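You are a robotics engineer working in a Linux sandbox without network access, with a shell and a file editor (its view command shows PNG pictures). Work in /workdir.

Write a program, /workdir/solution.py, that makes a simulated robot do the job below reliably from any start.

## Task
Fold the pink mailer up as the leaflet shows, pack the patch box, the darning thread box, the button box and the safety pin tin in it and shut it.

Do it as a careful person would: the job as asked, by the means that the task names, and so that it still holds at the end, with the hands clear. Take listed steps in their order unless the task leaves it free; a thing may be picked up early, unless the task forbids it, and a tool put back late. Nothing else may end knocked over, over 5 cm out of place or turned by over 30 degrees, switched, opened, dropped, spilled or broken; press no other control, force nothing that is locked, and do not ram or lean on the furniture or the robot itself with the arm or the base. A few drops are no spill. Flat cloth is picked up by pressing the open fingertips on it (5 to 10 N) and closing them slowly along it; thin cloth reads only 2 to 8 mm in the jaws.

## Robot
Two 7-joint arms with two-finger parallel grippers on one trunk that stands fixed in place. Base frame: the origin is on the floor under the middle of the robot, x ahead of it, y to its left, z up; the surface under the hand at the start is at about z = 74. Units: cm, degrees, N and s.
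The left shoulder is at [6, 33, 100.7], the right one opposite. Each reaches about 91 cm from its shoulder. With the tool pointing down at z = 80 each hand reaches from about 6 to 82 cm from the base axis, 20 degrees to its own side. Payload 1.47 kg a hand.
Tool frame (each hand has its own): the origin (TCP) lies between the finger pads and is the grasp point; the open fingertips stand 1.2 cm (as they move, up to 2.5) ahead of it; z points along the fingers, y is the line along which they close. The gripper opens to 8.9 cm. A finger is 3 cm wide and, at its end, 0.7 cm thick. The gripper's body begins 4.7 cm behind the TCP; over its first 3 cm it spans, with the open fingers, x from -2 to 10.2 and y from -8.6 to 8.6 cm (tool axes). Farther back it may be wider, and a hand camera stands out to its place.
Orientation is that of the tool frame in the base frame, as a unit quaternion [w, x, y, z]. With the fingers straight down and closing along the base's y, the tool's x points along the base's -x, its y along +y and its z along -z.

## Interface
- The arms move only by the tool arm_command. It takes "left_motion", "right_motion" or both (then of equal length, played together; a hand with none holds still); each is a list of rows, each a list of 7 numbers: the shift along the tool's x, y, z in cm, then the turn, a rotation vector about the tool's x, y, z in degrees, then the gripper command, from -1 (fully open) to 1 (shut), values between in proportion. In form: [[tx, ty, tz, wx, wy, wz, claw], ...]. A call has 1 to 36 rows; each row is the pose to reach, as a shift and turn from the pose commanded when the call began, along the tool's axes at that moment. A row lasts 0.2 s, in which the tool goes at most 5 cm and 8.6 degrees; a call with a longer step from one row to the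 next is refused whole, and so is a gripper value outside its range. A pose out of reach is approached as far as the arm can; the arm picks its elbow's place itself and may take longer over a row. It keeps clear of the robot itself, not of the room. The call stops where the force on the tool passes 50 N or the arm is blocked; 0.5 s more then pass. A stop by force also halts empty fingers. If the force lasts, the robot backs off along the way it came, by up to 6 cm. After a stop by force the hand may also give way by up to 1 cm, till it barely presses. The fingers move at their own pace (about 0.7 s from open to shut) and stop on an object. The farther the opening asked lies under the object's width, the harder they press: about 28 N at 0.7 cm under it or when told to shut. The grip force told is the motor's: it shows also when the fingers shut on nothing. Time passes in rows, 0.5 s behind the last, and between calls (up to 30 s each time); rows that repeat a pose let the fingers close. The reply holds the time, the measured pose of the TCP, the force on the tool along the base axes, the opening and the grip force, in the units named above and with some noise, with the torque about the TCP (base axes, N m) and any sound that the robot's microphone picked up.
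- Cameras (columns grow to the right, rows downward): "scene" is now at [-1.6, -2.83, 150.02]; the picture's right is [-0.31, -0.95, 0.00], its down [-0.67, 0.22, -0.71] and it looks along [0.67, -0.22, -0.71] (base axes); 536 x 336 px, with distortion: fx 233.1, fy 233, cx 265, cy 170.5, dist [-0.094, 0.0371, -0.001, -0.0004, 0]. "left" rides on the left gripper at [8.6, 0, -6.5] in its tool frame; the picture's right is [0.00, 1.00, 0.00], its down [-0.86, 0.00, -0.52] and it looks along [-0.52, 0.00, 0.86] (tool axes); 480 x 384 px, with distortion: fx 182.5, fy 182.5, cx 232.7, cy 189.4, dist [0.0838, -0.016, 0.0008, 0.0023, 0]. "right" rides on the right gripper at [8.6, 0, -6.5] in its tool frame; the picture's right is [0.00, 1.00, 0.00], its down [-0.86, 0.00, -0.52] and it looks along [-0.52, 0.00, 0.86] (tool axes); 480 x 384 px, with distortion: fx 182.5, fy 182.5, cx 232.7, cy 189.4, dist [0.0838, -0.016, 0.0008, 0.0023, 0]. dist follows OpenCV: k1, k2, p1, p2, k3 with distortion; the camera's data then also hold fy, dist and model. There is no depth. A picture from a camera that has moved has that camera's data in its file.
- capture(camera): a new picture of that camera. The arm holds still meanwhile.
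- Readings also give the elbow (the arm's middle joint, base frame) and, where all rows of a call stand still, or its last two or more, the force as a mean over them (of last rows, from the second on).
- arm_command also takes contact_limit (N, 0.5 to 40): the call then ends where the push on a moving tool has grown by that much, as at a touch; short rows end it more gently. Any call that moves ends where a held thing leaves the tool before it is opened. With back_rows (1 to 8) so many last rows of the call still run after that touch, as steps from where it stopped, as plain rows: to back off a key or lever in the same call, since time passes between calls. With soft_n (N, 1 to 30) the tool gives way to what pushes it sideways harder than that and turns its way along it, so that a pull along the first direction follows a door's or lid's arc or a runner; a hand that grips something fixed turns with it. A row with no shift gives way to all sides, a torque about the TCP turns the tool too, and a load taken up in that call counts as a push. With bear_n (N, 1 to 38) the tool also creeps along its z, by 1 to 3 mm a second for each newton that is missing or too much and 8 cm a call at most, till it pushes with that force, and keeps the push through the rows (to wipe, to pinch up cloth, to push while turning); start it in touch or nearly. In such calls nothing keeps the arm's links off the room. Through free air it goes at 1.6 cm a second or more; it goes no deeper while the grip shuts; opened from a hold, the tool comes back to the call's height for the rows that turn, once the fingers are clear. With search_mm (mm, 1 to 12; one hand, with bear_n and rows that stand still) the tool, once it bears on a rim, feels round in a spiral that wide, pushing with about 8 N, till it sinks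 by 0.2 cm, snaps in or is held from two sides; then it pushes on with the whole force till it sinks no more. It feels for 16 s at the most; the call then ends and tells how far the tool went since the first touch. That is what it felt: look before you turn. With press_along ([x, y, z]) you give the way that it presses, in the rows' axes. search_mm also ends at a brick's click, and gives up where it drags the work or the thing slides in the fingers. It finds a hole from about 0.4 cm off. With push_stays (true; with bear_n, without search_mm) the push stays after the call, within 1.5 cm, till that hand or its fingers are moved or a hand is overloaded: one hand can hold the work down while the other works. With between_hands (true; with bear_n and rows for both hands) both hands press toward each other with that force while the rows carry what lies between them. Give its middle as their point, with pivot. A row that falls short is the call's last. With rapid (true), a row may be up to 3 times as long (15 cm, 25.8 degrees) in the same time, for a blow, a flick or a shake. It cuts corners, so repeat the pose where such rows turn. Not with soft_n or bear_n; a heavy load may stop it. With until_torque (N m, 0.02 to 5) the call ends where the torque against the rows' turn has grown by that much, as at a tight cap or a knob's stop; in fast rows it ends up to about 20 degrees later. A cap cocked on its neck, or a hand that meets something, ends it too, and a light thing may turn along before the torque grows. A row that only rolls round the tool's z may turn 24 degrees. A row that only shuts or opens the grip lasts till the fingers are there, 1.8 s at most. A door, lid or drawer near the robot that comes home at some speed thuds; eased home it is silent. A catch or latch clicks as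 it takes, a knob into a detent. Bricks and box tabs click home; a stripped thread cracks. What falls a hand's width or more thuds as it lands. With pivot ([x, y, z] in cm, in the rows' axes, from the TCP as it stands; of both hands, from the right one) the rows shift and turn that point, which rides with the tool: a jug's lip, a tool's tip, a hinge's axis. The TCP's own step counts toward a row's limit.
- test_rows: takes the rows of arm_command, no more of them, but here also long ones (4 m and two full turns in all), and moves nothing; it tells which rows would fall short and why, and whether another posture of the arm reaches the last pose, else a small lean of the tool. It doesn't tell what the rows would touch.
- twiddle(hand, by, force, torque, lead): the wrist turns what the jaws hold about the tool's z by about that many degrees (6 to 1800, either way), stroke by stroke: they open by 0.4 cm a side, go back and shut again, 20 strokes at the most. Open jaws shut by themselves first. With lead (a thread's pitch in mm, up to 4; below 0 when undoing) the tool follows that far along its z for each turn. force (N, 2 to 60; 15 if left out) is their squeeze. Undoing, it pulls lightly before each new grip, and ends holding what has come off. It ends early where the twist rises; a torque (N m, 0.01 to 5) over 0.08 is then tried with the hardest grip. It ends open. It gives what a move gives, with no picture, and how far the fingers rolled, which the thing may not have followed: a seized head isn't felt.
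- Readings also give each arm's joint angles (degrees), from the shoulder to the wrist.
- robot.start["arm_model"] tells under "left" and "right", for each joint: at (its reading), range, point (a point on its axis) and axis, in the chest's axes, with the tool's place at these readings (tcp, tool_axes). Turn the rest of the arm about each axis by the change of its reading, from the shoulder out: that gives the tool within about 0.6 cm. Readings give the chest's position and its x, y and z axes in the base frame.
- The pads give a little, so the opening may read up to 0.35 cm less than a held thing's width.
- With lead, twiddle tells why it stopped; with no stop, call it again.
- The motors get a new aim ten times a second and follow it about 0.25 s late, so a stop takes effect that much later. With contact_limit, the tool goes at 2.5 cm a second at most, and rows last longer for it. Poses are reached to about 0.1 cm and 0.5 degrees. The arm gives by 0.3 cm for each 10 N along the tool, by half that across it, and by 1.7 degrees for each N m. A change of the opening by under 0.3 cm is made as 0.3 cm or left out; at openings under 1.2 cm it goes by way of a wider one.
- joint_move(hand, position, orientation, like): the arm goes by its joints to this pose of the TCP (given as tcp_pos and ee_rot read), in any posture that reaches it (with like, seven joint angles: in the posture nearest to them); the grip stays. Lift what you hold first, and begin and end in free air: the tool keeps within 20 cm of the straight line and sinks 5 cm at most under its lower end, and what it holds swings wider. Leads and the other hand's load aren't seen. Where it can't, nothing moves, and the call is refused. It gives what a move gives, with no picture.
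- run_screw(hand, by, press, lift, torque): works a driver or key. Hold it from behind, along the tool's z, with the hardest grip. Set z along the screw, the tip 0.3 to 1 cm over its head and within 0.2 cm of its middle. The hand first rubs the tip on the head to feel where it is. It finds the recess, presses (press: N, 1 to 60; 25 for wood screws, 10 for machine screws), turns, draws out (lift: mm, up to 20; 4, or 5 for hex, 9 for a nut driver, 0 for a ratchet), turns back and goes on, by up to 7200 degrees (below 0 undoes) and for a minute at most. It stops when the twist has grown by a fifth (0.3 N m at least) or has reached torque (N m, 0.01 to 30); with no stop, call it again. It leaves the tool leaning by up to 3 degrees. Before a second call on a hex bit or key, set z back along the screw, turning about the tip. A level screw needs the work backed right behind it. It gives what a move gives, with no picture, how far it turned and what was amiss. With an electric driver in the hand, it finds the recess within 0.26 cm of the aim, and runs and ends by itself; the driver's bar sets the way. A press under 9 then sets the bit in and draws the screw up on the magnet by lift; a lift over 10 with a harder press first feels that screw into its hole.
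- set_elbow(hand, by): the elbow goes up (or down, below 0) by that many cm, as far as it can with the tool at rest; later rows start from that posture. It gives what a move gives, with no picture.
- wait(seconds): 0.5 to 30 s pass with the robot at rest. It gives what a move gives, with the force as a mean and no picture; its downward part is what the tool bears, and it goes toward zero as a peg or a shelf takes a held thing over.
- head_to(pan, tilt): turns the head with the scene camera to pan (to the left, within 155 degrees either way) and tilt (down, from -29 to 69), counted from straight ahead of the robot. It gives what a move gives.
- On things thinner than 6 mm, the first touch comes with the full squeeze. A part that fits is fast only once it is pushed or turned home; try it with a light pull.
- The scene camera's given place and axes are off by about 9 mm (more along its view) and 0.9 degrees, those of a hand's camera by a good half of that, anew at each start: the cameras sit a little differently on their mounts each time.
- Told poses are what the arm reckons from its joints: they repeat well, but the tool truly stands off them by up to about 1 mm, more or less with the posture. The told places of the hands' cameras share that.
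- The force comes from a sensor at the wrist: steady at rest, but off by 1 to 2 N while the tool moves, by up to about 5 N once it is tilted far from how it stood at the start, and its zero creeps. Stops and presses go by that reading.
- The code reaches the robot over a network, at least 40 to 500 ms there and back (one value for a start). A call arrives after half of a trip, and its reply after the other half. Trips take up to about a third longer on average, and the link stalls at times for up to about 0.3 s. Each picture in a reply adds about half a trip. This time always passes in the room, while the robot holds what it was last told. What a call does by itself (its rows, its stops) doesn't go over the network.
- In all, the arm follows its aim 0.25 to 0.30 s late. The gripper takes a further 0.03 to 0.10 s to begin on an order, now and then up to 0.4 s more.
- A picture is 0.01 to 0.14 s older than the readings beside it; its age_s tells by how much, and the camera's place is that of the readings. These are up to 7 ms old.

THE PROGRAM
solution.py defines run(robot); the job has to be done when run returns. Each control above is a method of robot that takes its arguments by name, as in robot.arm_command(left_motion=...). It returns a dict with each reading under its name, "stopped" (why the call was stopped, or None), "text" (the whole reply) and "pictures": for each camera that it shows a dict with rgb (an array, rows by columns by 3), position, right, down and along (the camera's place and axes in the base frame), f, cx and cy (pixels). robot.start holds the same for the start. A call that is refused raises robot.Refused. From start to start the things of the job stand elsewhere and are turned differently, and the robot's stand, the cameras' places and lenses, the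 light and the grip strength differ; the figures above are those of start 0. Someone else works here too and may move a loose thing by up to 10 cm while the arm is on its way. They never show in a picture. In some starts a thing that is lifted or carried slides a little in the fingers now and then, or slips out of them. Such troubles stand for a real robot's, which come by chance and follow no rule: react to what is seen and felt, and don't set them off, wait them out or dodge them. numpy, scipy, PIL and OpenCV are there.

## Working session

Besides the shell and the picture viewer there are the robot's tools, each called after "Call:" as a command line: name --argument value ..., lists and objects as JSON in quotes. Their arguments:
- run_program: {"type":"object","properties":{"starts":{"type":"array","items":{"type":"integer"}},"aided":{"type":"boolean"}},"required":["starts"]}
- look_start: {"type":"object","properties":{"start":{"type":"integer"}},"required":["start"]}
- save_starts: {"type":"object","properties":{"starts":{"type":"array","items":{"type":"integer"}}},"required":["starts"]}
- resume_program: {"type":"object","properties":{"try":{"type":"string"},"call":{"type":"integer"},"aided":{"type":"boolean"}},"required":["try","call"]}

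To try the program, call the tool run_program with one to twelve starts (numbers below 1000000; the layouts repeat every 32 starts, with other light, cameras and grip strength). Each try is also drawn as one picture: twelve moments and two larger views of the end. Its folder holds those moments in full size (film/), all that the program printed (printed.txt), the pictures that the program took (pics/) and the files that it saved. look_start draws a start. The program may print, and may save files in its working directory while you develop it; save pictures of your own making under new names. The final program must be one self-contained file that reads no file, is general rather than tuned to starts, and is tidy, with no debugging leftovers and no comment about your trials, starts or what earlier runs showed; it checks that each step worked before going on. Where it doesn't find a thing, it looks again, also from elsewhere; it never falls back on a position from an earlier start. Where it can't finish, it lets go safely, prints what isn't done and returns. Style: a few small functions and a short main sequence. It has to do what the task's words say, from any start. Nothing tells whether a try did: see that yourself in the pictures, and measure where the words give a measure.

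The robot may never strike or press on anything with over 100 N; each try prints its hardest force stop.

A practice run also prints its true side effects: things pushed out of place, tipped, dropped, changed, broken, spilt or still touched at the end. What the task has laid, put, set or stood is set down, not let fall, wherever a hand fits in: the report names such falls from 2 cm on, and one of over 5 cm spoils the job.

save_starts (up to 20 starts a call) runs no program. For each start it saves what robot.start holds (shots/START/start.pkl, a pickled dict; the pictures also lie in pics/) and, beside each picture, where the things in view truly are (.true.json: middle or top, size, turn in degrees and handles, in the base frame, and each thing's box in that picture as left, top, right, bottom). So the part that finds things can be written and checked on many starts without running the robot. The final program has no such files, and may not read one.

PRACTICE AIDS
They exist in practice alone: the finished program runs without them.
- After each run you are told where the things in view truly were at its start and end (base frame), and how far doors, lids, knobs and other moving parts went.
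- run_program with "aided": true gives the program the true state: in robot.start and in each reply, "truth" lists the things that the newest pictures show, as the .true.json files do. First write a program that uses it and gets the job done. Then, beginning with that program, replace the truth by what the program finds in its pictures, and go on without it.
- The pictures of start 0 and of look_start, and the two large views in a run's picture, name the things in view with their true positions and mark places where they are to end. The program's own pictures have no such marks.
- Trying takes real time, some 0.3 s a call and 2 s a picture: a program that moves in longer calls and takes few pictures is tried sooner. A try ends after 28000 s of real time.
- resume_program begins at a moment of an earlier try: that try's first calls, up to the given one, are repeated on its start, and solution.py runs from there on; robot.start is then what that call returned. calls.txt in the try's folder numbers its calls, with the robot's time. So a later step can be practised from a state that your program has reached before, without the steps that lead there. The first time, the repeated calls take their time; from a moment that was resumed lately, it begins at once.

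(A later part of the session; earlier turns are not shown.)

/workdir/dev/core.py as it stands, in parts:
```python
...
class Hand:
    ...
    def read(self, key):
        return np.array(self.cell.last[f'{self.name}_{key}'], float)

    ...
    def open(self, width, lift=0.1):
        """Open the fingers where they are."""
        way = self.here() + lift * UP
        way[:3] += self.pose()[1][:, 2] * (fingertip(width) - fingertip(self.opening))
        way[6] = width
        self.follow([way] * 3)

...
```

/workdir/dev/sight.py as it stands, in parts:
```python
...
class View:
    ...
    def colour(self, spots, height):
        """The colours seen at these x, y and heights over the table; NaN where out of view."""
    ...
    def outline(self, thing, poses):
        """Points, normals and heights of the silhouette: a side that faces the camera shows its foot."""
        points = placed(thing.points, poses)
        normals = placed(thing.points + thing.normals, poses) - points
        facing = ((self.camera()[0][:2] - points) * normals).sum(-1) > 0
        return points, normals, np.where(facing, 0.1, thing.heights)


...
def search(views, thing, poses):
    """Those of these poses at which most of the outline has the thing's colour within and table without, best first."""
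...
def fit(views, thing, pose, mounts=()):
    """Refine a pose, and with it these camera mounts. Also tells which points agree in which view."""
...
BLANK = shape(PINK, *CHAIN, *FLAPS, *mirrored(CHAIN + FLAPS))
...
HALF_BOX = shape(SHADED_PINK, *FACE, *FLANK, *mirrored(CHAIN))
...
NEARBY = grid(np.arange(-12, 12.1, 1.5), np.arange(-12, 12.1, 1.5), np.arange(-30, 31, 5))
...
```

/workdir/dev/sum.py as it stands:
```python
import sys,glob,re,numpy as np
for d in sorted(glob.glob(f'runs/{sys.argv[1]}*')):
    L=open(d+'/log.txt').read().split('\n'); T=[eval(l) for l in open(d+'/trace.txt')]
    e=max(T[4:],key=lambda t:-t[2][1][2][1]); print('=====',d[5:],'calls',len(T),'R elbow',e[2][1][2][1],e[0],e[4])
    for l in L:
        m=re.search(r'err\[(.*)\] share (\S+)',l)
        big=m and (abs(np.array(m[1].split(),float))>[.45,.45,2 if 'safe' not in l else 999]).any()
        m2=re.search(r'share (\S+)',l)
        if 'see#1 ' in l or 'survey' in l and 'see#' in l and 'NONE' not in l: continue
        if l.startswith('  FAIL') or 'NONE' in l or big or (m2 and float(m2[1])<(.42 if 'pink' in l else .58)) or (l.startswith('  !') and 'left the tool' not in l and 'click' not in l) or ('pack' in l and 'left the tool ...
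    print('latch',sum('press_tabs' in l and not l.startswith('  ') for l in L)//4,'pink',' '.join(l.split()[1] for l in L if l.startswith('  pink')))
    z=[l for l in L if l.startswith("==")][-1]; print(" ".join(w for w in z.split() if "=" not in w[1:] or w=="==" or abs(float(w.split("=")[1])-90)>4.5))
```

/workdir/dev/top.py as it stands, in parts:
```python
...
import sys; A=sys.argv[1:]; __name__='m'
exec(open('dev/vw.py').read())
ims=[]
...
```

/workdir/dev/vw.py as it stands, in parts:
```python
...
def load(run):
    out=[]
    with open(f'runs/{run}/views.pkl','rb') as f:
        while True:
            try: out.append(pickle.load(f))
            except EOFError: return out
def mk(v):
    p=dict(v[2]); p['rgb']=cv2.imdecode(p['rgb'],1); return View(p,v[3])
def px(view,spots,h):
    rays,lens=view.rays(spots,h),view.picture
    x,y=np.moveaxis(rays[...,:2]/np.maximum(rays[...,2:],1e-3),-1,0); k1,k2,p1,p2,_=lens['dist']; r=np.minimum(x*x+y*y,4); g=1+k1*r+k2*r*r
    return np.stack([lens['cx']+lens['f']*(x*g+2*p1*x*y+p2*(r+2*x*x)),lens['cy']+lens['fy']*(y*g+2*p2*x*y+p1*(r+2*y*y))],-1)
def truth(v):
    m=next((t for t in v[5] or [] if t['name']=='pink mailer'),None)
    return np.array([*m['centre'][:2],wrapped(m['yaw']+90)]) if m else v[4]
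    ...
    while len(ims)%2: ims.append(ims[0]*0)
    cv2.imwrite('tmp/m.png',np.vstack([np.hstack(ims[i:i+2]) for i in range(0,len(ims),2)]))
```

Call:
run_program --starts '[45,46,47,48,49,50,51,52]' --aided true

```text
start 45: the program ran to its end; ended at 790 s after 446 calls; force stops 0; side effects: none; picture: runs/065_start45/film.png
truly, at the start (base frame, cm): pink mailer middle [58.9, -7.7, 74.1], turned 137.0 degrees; patch box middle [63.9, 19.6, 74.8], turned -3.0 degrees; pink mailer inside top [58.6, -8.0, 74.3], turned 137.0 degrees; darning thread box middle [50.5, -42.3, 74.8], turned -96.0 degrees; button box middle [48.5, 20.1, 74.8], turned 155.0 degrees; safety pin tin middle [63.5, -40.6, 74.8], turned -173.0 degrees; pink mailer left lid wing middle [54.9, -28.2, 74.1], turned to 0.0 degrees (shut 90.0, open 0.0); pink mailer tuck flap middle [40.9, -27.0, 74.1], turned to -0.0 degrees (shut 90.0, open 0.0); pink mailer lid middle [46.7, -20.8, 74.1], turned to -0.0 degrees (shut 90.0, open 0.0); pink mailer left back ear middle [61.1, -21.9, 74.1], turned to 0.0 degrees (shut 90.0, open 0.0); pink mailer back wall middle [52.8, -14.3, 74.1], turned to -0.0 degrees (shut 90.0, open 0.0); pink mailer right inner wall middle [43.2, 6.9, 74.1], turned to 0.0 degrees (shut 90.0, open 0.0); pink mailer right wall top middle [46.2, 4.1, 74.1], turned to 0.0 degrees (shut 90.0, open 0.0); pink mailer right outer wall middle [49.3, 1.3, 74.1], turned to -0.0 degrees (shut 90.0, open 0.0); pink mailer left outer wall middle [68.6, -16.8, 74.1], turned to -0.0 degrees (shut 90.0, open 0.0); pink mailer right lid wing middle [38.8, -13.1, 74.1], turned to 0.0 degrees (shut 90.0, open 0.0)
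truly, at the end (base frame, cm): pink mailer middle [40.4, -12.5, 74.2], turned -90.0 degrees; patch box middle [63.9, 19.6, 74.8], turned -3.0 degrees; pink mailer inside top [40.8, -12.5, 74.3], turned -90.0 degrees; darning thread box middle [54.0, -46.0, 74.8], turned -141.0 degrees; button box middle [48.5, 20.1, 74.8], turned 155.0 degrees; safety pin tin middle [64.1, -41.6, 74.8], turned 175.0 degrees; pink mailer right inner wall middle [40.3, -34.0, 74.2], turned to 0.0 degrees (shut 90.0, open 0.0); pink mailer right wall top middle [40.3, -29.9, 74.2], turned to 0.3 degrees (shut 90.0, open 0.0); pink mailer left inner wall middle [40.4, 9.0, 74.2], turned to 0.0 degrees (shut 90.0, open 0.0); pink mailer right outer wall middle [40.4, -25.7, 74.2], turned to 0.0 degrees (shut 90.0, open 0.0); pink mailer left wall top middle [40.4, 4.9, 74.2], turned to -0.0 degrees (shut 90.0, open 0.0); pink mailer right back ear middle [49.2, -23.8, 74.2], turned to 0.0 degrees (shut 90.0, open 0.0); pink mailer left outer wall middle [40.4, 0.7, 74.2], turned to 0.0 degrees (shut 90.0, open 0.0); pink mailer right lid wing middle [58.1, -23.5, 74.2], turned to 0.0 degrees (shut 90.0, open 0.0); pink mailer left back ear middle [49.2, -1.2, 74.2], turned to -0.0 degrees (shut 90.0, open 0.0); pink mailer right front ear middle [31.5, -23.7, 74.2], turned to 0.0 degrees (shut 90.0, open 0.0)
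truly, parts that move: pink mailer left lid wing turns from 90 (shut) to 0 (open) degrees: 0 at the start, 0 to 0 on the way, 0 at the end; pink mailer tuck flap turns from 90 (shut) to 0 (open) degrees: -0 at the start, -0 to -0 on the way, 0 at the end; pink mailer lid turns from 90 (shut) to 0 (open) degrees: -0 at the start, -0 to -0 on the way, -0 at the end; pink mailer left back ear turns from 90 (shut) to 0 (open) degrees: 0 at the start, 0 to 0 on the way, -0 at the end; pink mailer back wall turns from 90 (shut) to 0 (open) degrees: -0 at the start, -0 to -0 on the way, -0 at the end; pink mailer right inner wall turns from 90 (shut) to 0 (open) degrees: 0 at the start, 0 to 0 on the way, 0 at the end; pink mailer right wall top turns from 90 (shut) to 0 (open) degrees: 0 at the start, 0 to 0.3 on the way, 0.3 at the end; pink mailer right outer wall turns from 90 (shut) to 0 (open) degrees: -0 at the start, -0 to -0 on the way, 0 at the end
Trouble trying to lay the blank square: the blank does not come to lie square.
Trouble trying to lay the blank square: the mailer is not in sight.
Trouble trying to lay the blank square: the mailer is not in sight.
Trouble trying to lay the blank square: the mailer is not in sight.
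Not done: lay the blank square; start the back crease; start the front crease; raise the back wall; raise the front wall; fold the left ears; fold the right ears; fold and latch the left side; fold and latch the right side; pack the patch box; pack the darning thread box; pack the button box; pack the safety pin tin; fold the left wing; fold the right wing; fold the tuck flap; shut the lid

start 46: the program ran to its end; ended at 799 s after 401 calls; force stops 0; side effects: none; picture: runs/065_start46/film.png
truly, at the start (base frame, cm): pink mailer middle [54.1, -8.2, 74.1], turned -146.0 degrees; patch box middle [59.3, 27.4, 74.8], turned -71.0 degrees; pink mailer inside top [54.3, -8.5, 74.3], turned -146.0 degrees; darning thread box middle [41.1, -44.3, 74.8], turned 76.0 degrees; button box middle [45.2, 20.1, 74.8], turned 164.0 degrees; safety pin tin middle [52.6, -40.5, 74.8], turned 69.0 degrees; pink mailer front wall middle [49.1, -0.7, 74.1], turned to 0.0 degrees (shut 90.0, open 0.0); pink mailer left front ear middle [58.6, 5.4, 74.1], turned to -0.0 degrees (shut 90.0, open 0.0); pink mailer right front ear middle [39.8, -7.1, 74.1], turned to -0.0 degrees (shut 90.0, open 0.0); pink mailer right inner wall middle [36.2, -20.1, 74.1], turned to 0.0 degrees (shut 90.0, open 0.0); pink mailer right wall top middle [39.6, -17.8, 74.1], turned to 0.0 degrees (shut 90.0, open 0.0); pink mailer right back ear middle [49.6, -21.8, 74.1], turned to 0.0 degrees (shut 90.0, open 0.0); pink mailer left outer wall middle [65.1, -0.9, 74.1], turned to -0.0 degrees (shut 90.0, open 0.0); pink mailer right outer wall middle [43.1, -15.5, 74.1], turned to -0.0 degrees (shut 90.0, open 0.0); pink mailer right lid wing middle [54.8, -29.0, 74.1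], turned to 0.0 degrees (shut 90.0, open 0.0); pink mailer left wall top middle [68.6, 1.5, 74.1], turned to 0.0 degrees (shut 90.0, open 0.0)
truly, at the end (base frame, cm): pink mailer right wall top middle [46.3, -19.7, 81.9], turned to 88.2 degrees (shut 90.0, open 0.0); pink mailer left wall top middle [47.3, -1.7, 81.9], turned to 87.8 degrees (shut 90.0, open 0.0); pink mailer right outer wall middle [46.3, -20.1, 78.0], turned to 89.7 degrees (shut 90.0, open 0.0); pink mailer right lid wing middle [46.7, -18.9, 78.8], turned to 90.6 degrees (shut 90.0, open 0.0); pink mailer right inner wall middle [46.4, -19.4, 78.1], turned to 91.2 degrees (shut 90.0, open 0.0); pink mailer left outer wall middle [47.3, -1.4, 78.0], turned to 89.7 degrees (shut 90.0, open 0.0); pink mailer left lid wing middle [47.5, -2.6, 78.8], turned to 90.9 degrees (shut 90.0, open 0.0); pink mailer lid middle [46.8, -10.7, 81.6], turned to 91.5 degrees (shut 90.0, open 0.0); pink mailer front wall middle [41.6, -10.5, 78.0], turned to 89.3 degrees (shut 90.0, open 0.0); pink mailer tuck flap middle [41.9, -10.5, 77.9], turned to 88.2 degrees (shut 90.0, open 0.0); pink mailer back wall middle [51.9, -11.0, 78.0], turned to 91.0 degrees (shut 90.0, open 0.0)
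truly, parts that move: pink mailer front wall turns from 90 (shut) to 0 (open) degrees: 0 at the start, 0 to 147.4 on the way, 89.3 at the end; pink mailer left front ear turns from 90 (shut) to 0 (open) degrees: -0 at the start, -24.9 to 150.4 on the way, 89.5 at the end; pink mailer right front ear turns from 90 (shut) to 0 (open) degrees: -0 at the start, -24.9 to 150.2 on the way, 89.5 at the end; pink mailer right inner wall turns from 90 (shut) to 0 (open) degrees: 0 at the start, 0 to 110.4 on the way, 91.2 at the end; pink mailer right wall top turns from 90 (shut) to 0 (open) degrees: 0 at the start, -0.9 to 98.2 on the way, 88.2 at the end; pink mailer right back ear turns from 90 (shut) to 0 (open) degrees: 0 at the start, -71.3 to 146.3 on the way, 89.5 at the end; pink mailer left outer wall turns from 90 (shut) to 0 (open) degrees: -0 at the start, -0 to 90.3 on the way, 89.7 at the end; pink mailer right outer wall turns from 90 (shut) to 0 (open) degrees: -0 at the start, -0 to 90.3 on the way, 89.7 at the end
The mailer is folded, packed and shut.

start 47: the program ran to its end; ended at 509 s after 229 calls; force stops 0; side effects: none; picture: runs/065_start47/film.png
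truly, at the start (base frame, cm): pink mailer middle [56.7, 1.1, 74.1], turned -61.0 degrees; patch box middle [69.6, 31.5, 74.8], turned 116.0 degrees; pink mailer inside top [57.1, 1.3, 74.3], turned -61.0 degrees; darning thread box middle [53.6, -37.4, 74.8], turned -97.0 degrees; button box middle [58.5, 25.1, 74.8], turned 58.0 degrees; safety pin tin middle [69.1, -41.7, 74.8], turned 70.0 degrees; pink mailer left wall top middle [48.4, 16.3, 74.1], turned to 0.0 degrees (shut 90.0, open 0.0); pink mailer left front ear middle [43.5, 6.7, 74.1], turned to -0.0 degrees (shut 90.0, open 0.0); pink mailer left outer wall middle [50.4, 12.7, 74.1], turned to -0.0 degrees (shut 90.0, open 0.0); pink mailer left inner wall middle [46.4, 19.9, 74.1], turned to 0.0 degrees (shut 90.0, open 0.0); pink mailer left back ear middle [59.1, 15.2, 74.1], turned to 0.0 degrees (shut 90.0, open 0.0); pink mailer front wall middle [48.8, -3.2, 74.1], turned to -0.0 degrees (shut 90.0, open 0.0); pink mailer right inner wall middle [67.0, -17.8, 74.1], turned to 0.0 degrees (shut 90.0, open 0.0); pink mailer right front ear middle [54.3, -13.1, 74.1], turned to -0.0 degrees (shut 90.0, open 0.0); pink mailer right wall top middle [65.0, -14.2, 74.1], turned to 0.0 degrees (shut 90.0, open 0.0); pink mailer back wall middle [64.6, 5.4, 74.1], turned to -0.0 degrees (shut 90.0, open 0.0)
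truly, at the end (base frame, cm): pink mailer middle [50.5, -7.1, 74.1], turned -92.0 degrees; patch box middle [69.6, 31.5, 74.8], turned 116.0 degrees; pink mailer inside top [50.9, -7.2, 74.3], turned -92.0 degrees; darning thread box middle [53.6, -37.4, 74.8], turned -97.0 degrees; button box middle [58.5, 25.1, 74.8], turned 58.0 degrees; safety pin tin middle [69.1, -41.7, 74.8], turned 70.0 degrees; pink mailer right lid wing middle [55.4, -18.4, 86.7], turned to 0.1 degrees (shut 90.0, open 0.0); pink mailer left wall top middle [50.9, 1.9, 81.9], turned to 89.8 degrees (shut 90.0, open 0.0); pink mailer left lid wing middle [56.3, 3.7, 86.7], turned to 0.1 degrees (shut 90.0, open 0.0); pink mailer right front ear middle [47.3, -16.2, 77.8], turned to 84.3 degrees (shut 90.0, open 0.0); pink mailer left outer wall middle [50.9, 2.2, 78.0], turned to 89.6 degrees (shut 90.0, open 0.0); pink mailer left inner wall middle [50.9, 1.5, 78.1], turned to 89.6 degrees (shut 90.0, open 0.0); pink mailer right wall top middle [49.8, -24.5, 74.2], turned to -0.5 degrees (shut 90.0, open 0.0); pink mailer right back ear middle [53.1, -16.5, 77.9], turned to 82.8 degrees (shut 90.0, open 0.0); pink mailer right inner wall middle [49.7, -28.6, 74.2], turned to 0.6 degrees (shut 90.0, open 0.0); pink mailer left back ear middle [53.8, 1.7, 77.9], turned to 89.5 degrees (shut 90.0, open 0.0)
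truly, parts that move: pink mailer left wall top turns from 90 (shut) to 0 (open) degrees: 0 at the start, 0 to 97.7 on the way, 89.8 at the end; pink mailer left front ear turns from 90 (shut) to 0 (open) degrees: -0 at the start, -27.8 to 152.5 on the way, 89.5 at the end; pink mailer left outer wall turns from 90 (shut) to 0 (open) degrees: -0 at the start, -0 to 90.3 on the way, 89.6 at the end; pink mailer left inner wall turns from 90 (shut) to 0 (open) degrees: 0 at the start, 0 to 109.9 on the way, 89.6 at the end; pink mailer left back ear turns from 90 (shut) to 0 (open) degrees: 0 at the start, -69.7 to 146.8 on the way, 89.5 at the end; pink mailer front wall turns from 90 (shut) to 0 (open) degrees: -0 at the start, -0 to 148.6 on the way, 90.3 at the end; pink mailer right inner wall turns from 90 (shut) to 0 (open) degrees: 0 at the start, 0 to 1 on the way, 0.6 at the end; pink mailer right front ear turns from 90 (shut) to 0 (open) degrees: -0 at the start, -27.8 to 147.5 on the way, 84.3 at the end
Trouble trying to fold and latch the left side: the mailer is not in sight.
Trouble trying to fold and latch the left side: the mailer is not in sight.
Trouble trying to fold and latch the left side: the mailer is not in sight.
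Trouble trying to fold and latch the left side: the mailer is not in sight.
Not done: fold and latch the left side; fold and latch the right side; pack the patch box; pack the darning thread box; pack the button box; pack the safety pin tin; fold the left wing; fold the right wing; fold the tuck flap; shut the lid

start 48: the program ran to its end; ended at 829 s after 393 calls; force stops 0; side effects: none; picture: runs/065_start48/film.png
truly, at the start (base frame, cm): pink mailer middle [50.7, -15.9, 74.2], turned -137.0 degrees; patch box middle [58.2, 23.4, 74.8], turned -105.0 degrees; pink mailer inside top [50.9, -16.2, 74.3], turned -137.0 degrees; darning thread box middle [42.5, -45.4, 74.8], turned -52.0 degrees; button box middle [42.9, 21.3, 74.8], turned 103.0 degrees; safety pin tin middle [53.6, -43.0, 74.8], turned -27.0 degrees; pink mailer right back ear middle [48.4, -30.1, 74.2], turned to -0.0 degrees (shut 90.0, open 0.0); pink mailer right lid wing middle [54.6, -36.4, 74.2], turned to -0.0 degrees (shut 90.0, open 0.0); pink mailer left front ear middle [52.9, -1.8, 74.2], turned to -0.0 degrees (shut 90.0, open 0.0); pink mailer right outer wall middle [41.0, -24.9, 74.2], turned to -0.0 degrees (shut 90.0, open 0.0); pink mailer right wall top middle [37.9, -27.7, 74.2], turned to -0.0 degrees (shut 90.0, open 0.0); pink mailer front wall middle [44.6, -9.4, 74.2], turned to -0.0 degrees (shut 90.0, open 0.0); pink mailer right inner wall middle [34.9, -30.5, 74.2], turned to -0.0 degrees (shut 90.0, open 0.0); pink mailer back wall middle [56.8, -22.6, 74.2], turned to -0.0 degrees (shut 90.0, open 0.0); pink mailer lid middle [62.8, -29.0, 74.2], turned to 0.0 degrees (shut 90.0, open 0.0); pink mailer left outer wall middle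 [60.3, -7.0, 74.2], turned to -0.0 degrees (shut 90.0, open 0.0)
truly, at the end (base frame, cm): pink mailer right wall top middle [45.9, -20.1, 81.9], turned to 87.2 degrees (shut 90.0, open 0.0); pink mailer left wall top middle [46.1, -2.0, 81.9], turned to 87.3 degrees (shut 90.0, open 0.0); pink mailer right outer wall middle [45.9, -20.4, 78.0], turned to 89.7 degrees (shut 90.0, open 0.0); pink mailer right lid wing middle [46.2, -19.1, 78.8], turned to 92.4 degrees (shut 90.0, open 0.0); pink mailer right inner wall middle [45.9, -19.7, 78.1], turned to 92.3 degrees (shut 90.0, open 0.0); pink mailer left outer wall middle [46.2, -1.7, 78.0], turned to 89.7 degrees (shut 90.0, open 0.0); pink mailer left lid wing middle [46.4, -2.9, 78.8], turned to 91.0 degrees (shut 90.0, open 0.0); pink mailer lid middle [46.0, -11.0, 81.6], turned to 91.4 degrees (shut 90.0, open 0.0); pink mailer front wall middle [40.8, -11.0, 78.0], turned to 89.3 degrees (shut 90.0, open 0.0); pink mailer tuck flap middle [41.1, -11.0, 77.9], turned to 88.3 degrees (shut 90.0, open 0.0); pink mailer back wall middle [51.1, -11.1, 78.0], turned to 91.0 degrees (shut 90.0, open 0.0)
truly, parts that move: pink mailer right back ear turns from 90 (shut) to 0 (open) degrees: -0 at the start, -70.5 to 147.2 on the way, 89.5 at the end; pink mailer right lid wing turns from 90 (shut) to 0 (open) degrees: -0 at the start, -0 to 160.4 on the way, 92.4 at the end; pink mailer left front ear turns from 90 (shut) to 0 (open) degrees: -0 at the start, -24 to 148.5 on the way, 89.5 at the end; pink mailer right outer wall turns from 90 (shut) to 0 (open) degrees: -0 at the start, -0 to 90.3 on the way, 89.7 at the end; pink mailer right wall top turns from 90 (shut) to 0 (open) degrees: -0 at the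 start, -0.9 to 98.1 on the way, 87.2 at the end; pink mailer front wall turns from 90 (shut) to 0 (open) degrees: -0 at the start, -0 to 147.1 on the way, 89.3 at the end; pink mailer right inner wall turns from 90 (shut) to 0 (open) degrees: -0 at the start, -0 to 109.1 on the way, 92.3 at the end; pink mailer back wall turns from 90 (shut) to 0 (open) degrees: -0 at the start, -0 to 160.3 on the way, 91 at the end
The mailer is folded, packed and shut.

start 49: the program ran to its end; ended at 833 s after 424 calls; force stops 0; side effects: none; picture: runs/065_start49/film.png
truly, at the start (base frame, cm): pink mailer middle [51.8, -5.0, 74.1], turned -90.0 degrees; patch box middle [60.6, 33.1, 74.8], turned 17.0 degrees; pink mailer inside top [52.2, -5.0, 74.3], turned -90.0 degrees; darning thread box middle [49.6, -35.6, 74.8], turned -172.0 degrees; button box middle [47.4, 32.9, 74.8], turned 1.0 degrees; safety pin tin middle [60.4, -34.4, 74.8], turned -56.0 degrees; pink mailer right inner wall middle [51.8, -26.5, 74.1], turned to 0.0 degrees (shut 90.0, open 0.0); pink mailer right wall top middle [51.8, -22.4, 74.1], turned to 0.0 degrees (shut 90.0, open 0.0); pink mailer right outer wall middle [51.8, -18.2, 74.1], turned to -0.0 degrees (shut 90.0, open 0.0); pink mailer right front ear middle [43.0, -16.3, 74.1], turned to -0.0 degrees (shut 90.0, open 0.0); pink mailer right back ear middle [60.7, -16.3, 74.1], turned to 0.0 degrees (shut 90.0, open 0.0); pink mailer left inner wall middle [51.8, 16.5, 74.1], turned to 0.0 degrees (shut 90.0, open 0.0); pink mailer left wall top middle [51.8, 12.4, 74.1], turned to 0.0 degrees (shut 90.0, open 0.0); pink mailer left front ear middle [42.9, 6.3, 74.1], turned to -0.0 degrees (shut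 90.0, open 0.0); pink mailer front wall middle [42.8, -5.0, 74.1], turned to -0.0 degrees (shut 90.0, open 0.0); pink mailer left outer wall middle [51.8, 8.2, 74.1], turned to -0.0 degrees (shut 90.0, open 0.0)
truly, at the end (base frame, cm): pink mailer right wall top middle [46.7, -9.8, 81.9], turned to 88.8 degrees (shut 90.0, open 0.0); pink mailer left wall top middle [48.5, 8.1, 81.9], turned to 88.5 degrees (shut 90.0, open 0.0); pink mailer right outer wall middle [46.7, -10.1, 78.0], turned to 89.7 degrees (shut 90.0, open 0.0); pink mailer right lid wing middle [47.1, -8.8, 78.8], turned to 93.8 degrees (shut 90.0, open 0.0); pink mailer left outer wall middle [48.6, 8.5, 78.0], turned to 89.7 degrees (shut 90.0, open 0.0); pink mailer left lid wing middle [48.7, 7.2, 78.8], turned to 92.3 degrees (shut 90.0, open 0.0); pink mailer left inner wall middle [48.5, 7.8, 78.1], turned to 90.9 degrees (shut 90.0, open 0.0); pink mailer lid middle [47.7, -0.8, 81.6], turned to 91.5 degrees (shut 90.0, open 0.0); pink mailer front wall middle [42.5, -0.3, 78.0], turned to 89.3 degrees (shut 90.0, open 0.0); pink mailer tuck flap middle [42.8, -0.3, 77.9], turned to 88.2 degrees (shut 90.0, open 0.0); pink mailer back wall middle [52.7, -1.3, 78.0], turned to 91.0 degrees (shut 90.0, open 0.0)
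truly, parts that move: pink mailer right inner wall turns from 90 (shut) to 0 (open) degrees: 0 at the start, 0 to 108.9 on the way, 90.6 at the end; pink mailer right wall top turns from 90 (shut) to 0 (open) degrees: 0 at the start, -0.9 to 98.1 on the way, 88.8 at the end; pink mailer right outer wall turns from 90 (shut) to 0 (open) degrees: -0 at the start, -0 to 90.3 on the way, 89.7 at the end; pink mailer right front ear turns from 90 (shut) to 0 (open) degrees: -0 at the start, -24.5 to 152.3 on the way, 89.5 at the end; pink mailer right back ear turns from 90 (shut) to 0 (open) degrees: 0 at the start, -69.5 to 144.5 on the way, 89.5 at the end; pink mailer left inner wall turns from 90 (shut) to 0 (open) degrees: 0 at the start, 0 to 109.3 on the way, 90.9 at the end; pink mailer left wall top turns from 90 (shut) to 0 (open) degrees: 0 at the start, 0 to 96.4 on the way, 88.5 at the end; pink mailer left front ear turns from 90 (shut) to 0 (open) degrees: -0 at the start, -24.5 to 151.3 on the way, 89.5 at the end
Trouble trying to lay the blank square: the blank moved while it was looked at.
The mailer is folded, packed and shut.

start 50: the program ran to its end; ended at 972 s after 472 calls; force stops 0; side effects: none; picture: runs/065_start50/film.png
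truly, at the start (base frame, cm): pink mailer middle [68.7, 1.2, 74.1], turned 52.0 degrees; patch box middle [66.4, 39.7, 74.8], turned 4.0 degrees; pink mailer inside top [68.4, 1.5, 74.3], turned 52.0 degrees; darning thread box middle [56.1, -38.0, 74.8], turned 40.0 degrees; button box middle [48.2, 43.6, 74.8], turned 57.0 degrees; safety pin tin middle [68.5, -38.6, 74.8], turned -67.0 degrees; pink mailer left inner wall middle [55.5, -15.7, 74.1], turned to 0.0 degrees (shut 90.0, open 0.0); pink mailer left wall top middle [58.0, -12.5, 74.1], turned to 0.0 degrees (shut 90.0, open 0.0); pink mailer tuck flap middle [47.9, 17.4, 74.1], turned to -0.0 degrees (shut 90.0, open 0.0); pink mailer left outer wall middle [60.6, -9.2, 74.1], turned to -0.0 degrees (shut 90.0, open 0.0); pink mailer left front ear middle [68.7, -13.1, 74.1], turned to -0.0 degrees (shut 90.0, open 0.0); pink mailer lid middle [54.6, 12.2, 74.1], turned to -0.0 degrees (shut 90.0, open 0.0); pink mailer right lid wing middle [61.5, 20.8, 74.1], turned to 0.0 degrees (shut 90.0, open 0.0); pink mailer left back ear middle [54.8, -2.2, 74.1], turned to 0.0 degrees (shut 90.0, open 0.0); pink mailer left lid wing middle [47.9, 3.4, 74.1], turned to 0.0 degrees (shut 90.0, open 0.0); pink mailer back wall middle [61.6, 6.8, 74.1], turned to -0.0 degrees (shut 90.0, open 0.0)
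truly, at the end (base frame, cm): pink mailer right wall top middle [48.4, -8.6, 81.9], turned to 87.4 degrees (shut 90.0, open 0.0); pink mailer left wall top middle [50.5, 9.3, 81.9], turned to 87.0 degrees (shut 90.0, open 0.0); pink mailer right outer wall middle [48.3, -8.9, 78.0], turned to 89.7 degrees (shut 90.0, open 0.0); pink mailer right lid wing middle [48.7, -7.7, 78.8], turned to 91.6 degrees (shut 90.0, open 0.0); pink mailer right inner wall middle [48.4, -8.2, 78.1], turned to 92.0 degrees (shut 90.0, open 0.0); pink mailer left outer wall middle [50.5, 9.7, 78.0], turned to 89.7 degrees (shut 90.0, open 0.0); pink mailer left lid wing middle [50.6, 8.5, 78.8], turned to 90.2 degrees (shut 90.0, open 0.0); pink mailer left inner wall middle [50.4, 8.9, 78.1], turned to 92.5 degrees (shut 90.0, open 0.0); pink mailer lid middle [49.4, 0.4, 81.6], turned to 91.5 degrees (shut 90.0, open 0.0); pink mailer front wall middle [44.3, 1.0, 78.0], turned to 89.3 degrees (shut 90.0, open 0.0); pink mailer tuck flap middle [44.6, 0.9, 77.9], turned to 88.2 degrees (shut 90.0, open 0.0); pink mailer back wall middle [54.5, -0.2, 78.0], turned to 91.0 degrees (shut 90.0, open 0.0)
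truly, parts that move: pink mailer left inner wall turns from 90 (shut) to 0 (open) degrees: 0 at the start, 0 to 109.8 on the way, 92.5 at the end; pink mailer left wall top turns from 90 (shut) to 0 (open) degrees: 0 at the start, 0 to 94.8 on the way, 87 at the end; pink mailer tuck flap turns from 90 (shut) to 0 (open) degrees: -0 at the start, -1.1 to 128.1 on the way, 88.2 at the end; pink mailer left outer wall turns from 90 (shut) to 0 (open) degrees: -0 at the start, -0.1 to 90.3 on the way, 89.7 at the end; pink mailer left front ear turns from 90 (shut) to 0 (open) degrees: -0 at the start, -27.6 to 147.5 on the way, 89.5 at the end; pink mailer lid turns from 90 (shut) to 0 (open) degrees: -0 at the start, -0.8 to 91.5 on the way, 91.5 at the end; pink mailer right lid wing turns from 90 (shut) to 0 (open) degrees: 0 at the start, 0 to 159.8 on the way, 91.6 at the end; pink mailer left back ear turns from 90 (shut) to 0 (open) degrees: 0 at the start, -67.7 to 143.8 on the way, 89.5 at the end
The mailer is folded, packed and shut.

start 51: the program ran to its end; ended at 832 s after 378 calls; force stops 0; side effects: none; picture: runs/065_start51/film.png
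truly, at the start (base frame, cm): pink mailer middle [46.8, 5.0, 74.1], turned -90.0 degrees; patch box middle [56.3, 35.4, 74.8], turned 68.0 degrees; pink mailer inside top [47.2, 5.0, 74.3], turned -90.0 degrees; darning thread box middle [42.7, -28.8, 74.8], turned -16.0 degrees; button box middle [43.5, 37.6, 74.8], turned 9.0 degrees; safety pin tin middle [53.8, -26.7, 74.8], turned 160.0 degrees; pink mailer left inner wall middle [46.8, 26.5, 74.1], turned to 0.0 degrees (shut 90.0, open 0.0); pink mailer left wall top middle [46.8, 22.4, 74.1], turned to 0.0 degrees (shut 90.0, open 0.0); pink mailer left outer wall middle [46.8, 18.2, 74.1], turned to -0.0 degrees (shut 90.0, open 0.0); pink mailer left front ear middle [37.9, 16.3, 74.1], turned to -0.0 degrees (shut 90.0, open 0.0); pink mailer left back ear middle [55.7, 16.3, 74.1], turned to 0.0 degrees (shut 90.0, open 0.0); pink mailer right front ear middle [37.9, -6.3, 74.1], turned to -0.0 degrees (shut 90.0, open 0.0); pink mailer right outer wall middle [46.8, -8.2, 74.1], turned to -0.0 degrees (shut 90.0, open 0.0); pink mailer right wall top middle [46.8, -12.4, 74.1], turned to 0.0 degrees (shut 90.0, open 0.0); pink mailer front wall middle [37.8, 5.0, 74.1], turned to -0.0 degrees (shut 90.0, open 0.0); pink mailer right inner wall middle [46.8, -16.5, 74.1], turned to 0.0 degrees (shut 90.0, open 0.0)
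truly, at the end (base frame, cm): pink mailer right wall top middle [45.9, -5.5, 81.9], turned to 88.1 degrees (shut 90.0, open 0.0); pink mailer left wall top middle [47.1, 12.5, 81.9], turned to 90.2 degrees (shut 90.0, open 0.0); pink mailer right outer wall middle [45.9, -5.8, 78.0], turned to 89.7 degrees (shut 90.0, open 0.0); pink mailer right lid wing middle [46.2, -4.6, 78.8], turned to 92.4 degrees (shut 90.0, open 0.0); pink mailer left outer wall middle [47.2, 12.8, 78.0], turned to 89.7 degrees (shut 90.0, open 0.0); pink mailer left lid wing middle [47.3, 11.6, 78.8], turned to 91.5 degrees (shut 90.0, open 0.0); pink mailer left inner wall middle [47.1, 12.1, 78.1], turned to 89.2 degrees (shut 90.0, open 0.0); pink mailer lid middle [46.5, 3.5, 81.6], turned to 91.4 degrees (shut 90.0, open 0.0); pink mailer front wall middle [41.3, 3.8, 78.0], turned to 89.3 degrees (shut 90.0, open 0.0); pink mailer tuck flap middle [41.6, 3.8, 77.9], turned to 88.2 degrees (shut 90.0, open 0.0); pink mailer back wall middle [51.6, 3.1, 78.0], turned to 91.0 degrees (shut 90.0, open 0.0)
truly, parts that move: pink mailer left inner wall turns from 90 (shut) to 0 (open) degrees: 0 at the start, 0 to 104.6 on the way, 89.2 at the end; pink mailer left wall top turns from 90 (shut) to 0 (open) degrees: 0 at the start, 0 to 97.7 on the way, 90.2 at the end; pink mailer left outer wall turns from 90 (shut) to 0 (open) degrees: -0 at the start, -0 to 90.3 on the way, 89.7 at the end; pink mailer left front ear turns from 90 (shut) to 0 (open) degrees: -0 at the start, -27.8 to 148.8 on the way, 89.5 at the end; pink mailer left back ear turns from 90 (shut) to 0 (open) degrees: 0 at the start, -68.5 to 147 on the way, 89.5 at the end; pink mailer right front ear turns from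 90 (shut) to 0 (open) degrees: -0 at the start, -27.8 to 151.9 on the way, 89.5 at the end; pink mailer right outer wall turns from 90 (shut) to 0 (open) degrees: -0 at the start, -0 to 90.3 on the way, 89.7 at the end; pink mailer right wall top turns from 90 (shut) to 0 (open) degrees: 0 at the start, -1 to 98.2 on the way, 88.1 at the end
The mailer is folded, packed and shut.

start 52: the program ran to its end; ended at 761 s after 374 calls; force stops 0; side effects: none; picture: runs/065_start52/film.png
truly, at the start (base frame, cm): pink mailer middle [46.8, 0.0, 74.1], turned -90.0 degrees; patch box middle [53.9, 31.8, 74.8], turned 95.0 degrees; pink mailer inside top [47.2, 0.0, 74.3], turned -90.0 degrees; darning thread box middle [45.4, -39.1, 74.8], turned 116.0 degrees; button box middle [42.6, 39.4, 74.8], turned -50.0 degrees; safety pin tin middle [59.6, -31.6, 74.8], turned -107.0 degrees; pink mailer right wall top middle [46.8, -17.4, 74.1], turned to 0.0 degrees (shut 90.0, open 0.0); pink mailer right inner wall middle [46.8, -21.5, 74.1], turned to 0.0 degrees (shut 90.0, open 0.0); pink mailer right outer wall middle [46.8, -13.2, 74.1], turned to -0.0 degrees (shut 90.0, open 0.0); pink mailer right front ear middle [38.0, -11.3, 74.1], turned to -0.0 degrees (shut 90.0, open 0.0); pink mailer left outer wall middle [46.8, 13.2, 74.1], turned to -0.0 degrees (shut 90.0, open 0.0); pink mailer left wall top middle [46.8, 17.4, 74.1], turned to 0.0 degrees (shut 90.0, open 0.0); pink mailer left front ear middle [37.9, 11.3, 74.1], turned to -0.0 degrees (shut 90.0, open 0.0); pink mailer left inner wall middle [46.8, 21.5, 74.1], turned to 0.0 degrees (shut 90.0, open 0.0); pink mailer right back ear middle [55.7, -11.3, 74.1],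 turned to 0.0 degrees (shut 90.0, open 0.0); pink mailer left back ear middle [55.6, 11.3, 74.1], turned to 0.0 degrees (shut 90.0, open 0.0)
truly, at the end (base frame, cm): pink mailer right wall top middle [45.3, -9.3, 81.9], turned to 87.1 degrees (shut 90.0, open 0.0); pink mailer left wall top middle [46.8, 8.7, 81.9], turned to 85.2 degrees (shut 90.0, open 0.0); pink mailer right outer wall middle [45.3, -9.6, 78.0], turned to 89.7 degrees (shut 90.0, open 0.0); pink mailer right lid wing middle [45.7, -8.4, 78.8], turned to 90.8 degrees (shut 90.0, open 0.0); pink mailer left outer wall middle [46.9, 9.0, 78.0], turned to 89.7 degrees (shut 90.0, open 0.0); pink mailer right inner wall middle [45.3, -8.9, 78.1], turned to 92.3 degrees (shut 90.0, open 0.0); pink mailer left lid wing middle [47.0, 7.8, 78.8], turned to 92.1 degrees (shut 90.0, open 0.0); pink mailer left inner wall middle [46.8, 8.3, 78.1], turned to 94.3 degrees (shut 90.0, open 0.0); pink mailer lid middle [46.1, -0.3, 81.6], turned to 91.5 degrees (shut 90.0, open 0.0); pink mailer front wall middle [40.9, 0.2, 78.0], turned to 89.3 degrees (shut 90.0, open 0.0); pink mailer tuck flap middle [41.2, 0.1, 77.9], turned to 88.2 degrees (shut 90.0, open 0.0); pink mailer back wall middle [51.1, -0.7, 78.0], turned to 91.0 degrees (shut 90.0, open 0.0)
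truly, parts that move: pink mailer right wall top turns from 90 (shut) to 0 (open) degrees: 0 at the start, -0.9 to 97.8 on the way, 87.1 at the end; pink mailer right inner wall turns from 90 (shut) to 0 (open) degrees: 0 at the start, 0 to 109.9 on the way, 92.3 at the end; pink mailer right outer wall turns from 90 (shut) to 0 (open) degrees: -0 at the start, -0 to 90.3 on the way, 89.7 at the end; pink mailer right front ear turns from 90 (shut) to 0 (open) degrees: -0 at the start, -20.6 to 146.7 on the way, 89.5 at the end; pink mailer left outer wall turns from 90 (shut) to 0 (open) degrees: -0 at the start, -0 to 90.3 on the way, 89.7 at the end; pink mailer left wall top turns from 90 (shut) to 0 (open) degrees: 0 at the start, 0 to 92.9 on the way, 85.2 at the end; pink mailer left front ear turns from 90 (shut) to 0 (open) degrees: -0 at the start, -20.6 to 154.8 on the way, 89.5 at the end; pink mailer left inner wall turns from 90 (shut) to 0 (open) degrees: 0 at the start, 0 to 110 on the way, 94.3 at the end
The mailer is folded, packed and shut.
```

```bash
cd /workdir; python3 dev/sum.py 065 | cut -c1-140 | awk '!s[$0]++' | head -70; grep "see#\|mounts\|push_blank" runs/065_start45/log.txt | awk 'NR%1==0' | grep -v "1\.[4-7]\] F" | cut -c1-125 | head -50
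```

```text
===== 065_start45 calls 446 R elbow -37.49 21 survey<lay_square
  see#297 pink NONE locate<lay_square
  see#309 pink NONE locate<lay_square
  see#321 pink NONE locate<lay_square
  see#333 pink NONE locate<lay_square
  see#345 pink NONE locate<lay_square
  see#357 pink NONE locate<lay_square
  see#369 pink NONE locate<lay_square
  see#381 pink NONE locate<lay_square
  see#385 pink NONE locate<lay_square
  see#390 pink NONE locate<survey
  see#394 pink NONE locate<survey
  see#399 pink NONE locate<survey
  see#428 pink NONE locate<lay_square
  see#440 pink NONE locate<lay_square
  see#444 pink NONE locate<lay_square
latch 0 pink 
== 446 lay the blank square False
===== 065_start46 calls 401 R elbow -38.2 275 park<locate
latch 2 pink 1.00 0.00 0.00 0.00 0.00 0.00 0.00 0.00 0.00 0.00 0.00 0.00
== 401 shut the lid True
===== 065_start47 calls 229 R elbow -36.92 220 park<let_go
  see#199 pink NONE locate<look
  see#203 pink NONE locate<look
  see#207 pink NONE locate<look
  see#211 pink NONE locate<look
  see#215 pink NONE locate<look
  see#219 pink NONE locate<look
  see#223 pink NONE locate<look
  see#227 pink NONE locate<look
latch 1 pink 1.00 0.00 0.00 0.00 0.00 0.00 0.00
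== 229 fold and latch the left side False RbE=83 RfE=84
===== 065_start48 calls 393 R elbow -38.2 331 park<locate
== 393 shut the lid True
===== 065_start49 calls 424 R elbow -37.0 42 survey<lay_square
  FAIL#23 the blank moved while it was looked at
  see#58 pink NONE locate<lay_square
  see#217 pink NONE locate<look
== 424 shut the lid True
===== 065_start50 calls 472 R elbow -36.1 216 park<locate
  see#5 pink NONE locate<survey
== 472 shut the lid True
===== 065_start51 calls 378 R elbow -36.71 57 park<locate
  see#287 safe [ 53.8 -26.2 331.8] err[ 0.    0.53 -0.  ] share 0.75 pick_up<pack
== 378 shut the lid True
===== 065_start52 calls 374 R elbow -36.91 318 fold_wing
== 374 shut the lid True LWt=85
>> 0 lay the blank square | frame=[50.0, 0.0, 0.0] mounts=[[0.0, 0.0, 0.0, 0.0, 0.0, 0.0], [0.0, 0.0, 0.0, 0.0, 0.0, 0.0]]
  see#1 pink [  59.6   -7.6 -133.1] err[ 0.74  0.12 -0.11] share 0.90 survey<lay_square
  see#5 pink [  58.7   -7.8 -133.2] err[-0.22 -0.06 -0.15] share 0.69 locate<survey
  mounts [-0.1  0.1  0.1  0.4 -0.3 -0.1] [ 0.2 -0.4  1.  -0.2 -0.3  0.4] [0.61 0.61 0.84 0.97 0.88 0.56 0.97 0.96 0.89 0.54]
#25 push_blank<lay_square L[-2.5 19.1  0.1] F[-0.6 -0.3  0.1]  dM[   3.9    2.3 -133. ] tilt0
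#26 push_blank<lay_square L[-12.3  11.6   0.1] F[-0.2 -0.4 -0.2]  dM[  -0.7   -1.7 -115. ] tilt0
  see#30 pink [  54.2  -11.7 -114.9] err[-0.06  0.    0.14] share 0.83 locate<lay_square
#32 push_blank<lay_square R[ 13.1 -15.7   0.1] F[-0.1 -0.1  0.2]  dM[   1.7   -1.7 -115. ] tilt0
#33 push_blank<lay_square R[17.2 -4.9  0.1] F[-0.2  0.1  0.1]  dM[  1.2   3.9 -95. ] tilt0
  see#37 pink [ 53.7  -6.1 -95.5] err[-0.08 -0.04 -0.49] share 0.80 locate<lay_square
#39 push_blank<lay_square L[-14.9  13.3   0.1] F[0.1 0.1 0. ]  dM[  0.5   3.9 -95. ] tilt0
#40 push_blank<lay_square L[-18.2   1.4   0.1] F[-0.4  0.  -0.2]  dM[ -0.5  -1.2 -75. ] tilt0
  see#44 pink [ 52.7 -11.2 -75.4] err[-0.06 -0.02 -0.38] share 0.73 locate<lay_square
#46 push_blank<lay_square R[16.7 -4.8  0. ] F[-0.6  0.1  0.3]  dM[ -1.   -1.2 -75. ] tilt0
#47 push_blank<lay_square R[12.9  6.3  0.1] F[-0.3  0.3  0.3]  dM[ -4.7   2.7 -54. ] tilt0
  see#51 pink [ 49.   -7.4 -54.6] err[-0.07 -0.07 -0.62] share 0.75 locate<lay_square
#53 push_blank<lay_square L[ 5.5 19.8  0.1] F[-0.3  0.1 -0.2]  dM[ -2.2   2.7 -54. ] tilt0
#54 push_blank<lay_square L[-3.8 17.   0.1] F[-0.1 -0.1  0.2]  dM[ -6.2  -1.3 -41. ] tilt0
  see#58 pink [ 45.  -11.3 -40.8] err[-0.06 -0.02  0.19] share 0.70 locate<lay_square
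#60 push_blank<lay_square L[17.6 11.3  0.1] F[-0.2  0.3  0.4]  dM[ -3.   -1.3 -41. ] tilt0
#61 push_blank<lay_square L[ 8.1 18.1  0.1] F[-0.4  0.  -0.2]  dM[ -6.8  -1.  -22. ] tilt0
  see#66 pink [ 41.2 -11.1 -22.5] err[-0.13 -0.06 -0.51] share 0.66 locate<lay_square
#68 push_blank<lay_square R[ 14.5 -20.7   0.1] F[-0.2  0.1  0. ]  dM[ -5.7  -1.  -22. ] tilt0
#69 push_blank<lay_square R[ 20.4 -10.2   0.1] F[0.  0.2 0. ]  dM[-5.4  1.  -4. ] tilt0
  see#73 pink [41.5 -9.  -3.7] err[-0.09  0.    0.34] share 0.66 locate<lay_square
#75 push_blank<lay_square R[ 20.1 -11.8   0.1] F[-0.2  0.5 -0.1]  dM[-5.4  0.3 -4. ] tilt0
#76 push_blank<lay_square R[21.2 -7.7  0.1] F[0.  0.4 0. ]  dM[-5.5  1.   2. ] tilt0
  see#80 pink [41.4 -8.4  2.1] err[-0.07 -0.06  0.07] share 0.76 locate<lay_square
#82 push_blank<lay_square L[ 3.4 16.5  0.1] F[-0.3 -0.3  0.1]  dM[-5.5 -0.1  2. ] tilt0
#83 push_blank<lay_square L[ 4.  13.8  0.1] F[-0.2 -0.2 -0.2]  dM[-5.6 -1.7  0. ] tilt0
  see#87 pink [41.4 -9.9 -0.3] err[-0.03 -0.05 -0.31] share 0.73 locate<lay_square
#89 push_blank<lay_square R[ 20.7 -10.4   0.1] F[0.  0.4 0. ]  dM[-5.6  0.1  0. ] tilt0
#90 push_blank<lay_square R[20.9 -8.9  0. ] F[-0.3  0.6 -0.2]  dM[-5.6  0.3  1. ] tilt0
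  see#94 pink [41.4 -9.8  1.1] err[-0.04 -0.08  0.07] share 0.76 locate<lay_square
#96 push_blank<lay_square L[ 3.6 16.4  0.1] F[-0.3 -0.3  0.1]  dM[-5.6  0.   1. ] tilt0
#97 push_blank<lay_square L[ 4.  14.8  0.1] F[-0.5 -0.2 -0.1]  dM[-5.6 -0.8  0. ] tilt0
  see#101 pink [ 41.3 -10.6  -0. ] err[-0.07 -0.07 -0.01] share 0.71 locate<lay_square
#103 push_blank<lay_square R[  3.8 -16.9   0.1] F[ 0.   0.7 -0.2]  dM[-5.6 -0.5  0. ] tilt0
#104 push_blank<lay_square R[  4.1 -15.3   0. ] F[ 0.1  0.7 -0.3]  dM[-5.7  0.1  1. ] tilt0
  see#108 pink [41.3 -9.9  0.9] err[-0.01  0.   -0.12] share 0.76 locate<lay_square
#110 push_blank<lay_square L[ 3.6 16.4  0.1] F[-0.2 -0.4 -0.1]  dM[-5.7 -0.1  1. ] tilt0
#111 push_blank<lay_square L[ 3.9 14.8  0.1] F[ 0.  -0.3  0.2]  dM[-5.7 -0.9  0. ] tilt0
  see#115 pink [ 41.3 -10.7  -0.2] err[-0.02  0.03 -0.23] share 0.72 locate<lay_square
#117 push_blank<lay_square R[  3.8 -17.    0.1] F[ 0.   0.7 -0.2]  dM[-5.7 -0.7  0. ] tilt0
#118 push_blank<lay_square R[  4.1 -15.4   0.1] F[ 0.   0.4 -0.3]  dM[-5.7  0.1  1. ] tilt0
  see#122 pink [ 41.3 -10.    0.9] err[-0.01 -0.06 -0.14] share 0.75 locate<lay_square
#124 push_blank<lay_square L[ 3.6 16.4  0.1] F[-0.2 -0.2  0.2]  dM[-5.7  0.   1. ] tilt0
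#125 push_blank<lay_square L[ 3.9 14.8  0.1] F[-0.1 -0.1 -0.3]  dM[-5.7 -0.8  0. ] tilt0
  see#129 pink [ 41.3 -10.7  -0.1] err[-0.01 -0.03 -0.13] share 0.72 locate<lay_square
#131 push_blank<lay_square R[  3.8 -17.    0.1] F[ 0.   0.9 -0.2]  dM[-5.7 -0.7  0. ] tilt0
```

```bash
cd /workdir; grep "mounts \[" runs/065_start49/log.txt; python3 - <<'EOF'
import sys; __name__='m'
exec(open('dev/vw.py').read())
np.set_printoptions(precision=2,suppress=True,linewidth=200)
ims=[]
for run,sh,ns in (('065_start47',HALF_BOX,(198,199)),('065_start49',BLANK,(57,58)),('065_start49',HALF_BOX,(216,217))):
    V=load(run); W=[]
    for n in ns:
        v=next(v for v in V if v[0]==n); w=mk(v); W.append(w); im=w.picture['rgb'][...,::-1].copy(); t=truth(v)
        P,N,H=w.outline(sh,t); ag=fit([w],sh,t)[1][0]
        for p,a in zip(px(w,P,H),ag): cv2.circle(im,tuple(int(round(q)) for q in p),1,(0,255,0) if a else (255,0,0),-1)
        cv2.putText(im,f'{run} {n} {v[1]}',(5,15),0,.5,(0,255,255)); ims.append(im)
        ci=w.colour(P-.5*N,H); co=w.colour(P+.8*N,H)
        print(run,n,'in',np.nanpercentile(ci,[10,50,90],axis=0).T.ravel(),'out',np.nanpercentile(co,[10,50,90],axis=0).T.ravel())
    print(t,search(W,sh,t+NEARBY+[.3,.3,1])[:1],fit(W,sh,t)[1].any(0).mean())
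cv2.imwrite('tmp/m.png',np.vstack([np.hstack(ims[i:i+2]) for i in range(0,len(ims),2)]))
EOF
```

```text
  mounts [-0.1  0.1  0.4 -0.4  0.2 -0.1] [ 0.2 -0.7 -0.3  0.2  0.2  0.3] [0.66 0.66 1.   1.   0.86 0.1  1.   1.   0.89 0.61]
  mounts [-0.1  0.1  0.5 -0.4  0.2 -0. ] [ 0.2 -0.7 -0.3  0.2  0.2  0.4] [0.66 0.66 1.   1.   0.87 0.6  1.   1.   0.89 0.41]
065_start47 198 in [ 0.15  0.16  0.23  0.18  0.34  0.38 -0.49 -0.31 -0.28] out [-0.06 -0.03  0.02  0.02  0.07  0.08 -0.25 -0.22 -0.16]
065_start47 199 in [ 0.03  0.11  0.17  0.32  0.36  0.38 -0.58 -0.01  0.24] out [-0.17 -0.02  0.   -0.02  0.06  0.12 -0.81 -0.03  0.07]
[50.5 -7.1 -2. ] [[50.8 -8.3 -1. ]] 0.6195652173913043
065_start49 57 in [ 0.05  0.07  0.09  0.16  0.18  0.21 -0.02  0.04  0.09] out [-0.21 -0.06 -0.04 -0.16 -0.11  0.12 -0.91 -0.08 -0.04]
065_start49 58 in [0.08 0.1  0.11 0.28 0.3  0.32 0.09 0.13 0.17] out [-0.11 -0.05 -0.01 -0.06  0.02  0.14 -0.05  0.02  0.06]
[47.8 -1.2  1. ] [[48.1 -0.9  2. ]] 0.4845360824742268
065_start49 216 in [ 0.16  0.2   0.27  0.17  0.31  0.35 -0.53 -0.33 -0.29] out [-0.06 -0.03  0.06 -0.07  0.03  0.08 -0.47 -0.33 -0.23]
065_start49 217 in [ 0.07  0.11  0.19  0.28  0.32  0.34 -0.37  0.06  0.22] out [-0.05 -0.02 -0.   -0.05  0.01  0.08 -0.16 -0.03  0.09]
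[47.8 -1.1 -4. ] [[46.6 -0.8 -3. ]] 0.9021739130434783
```

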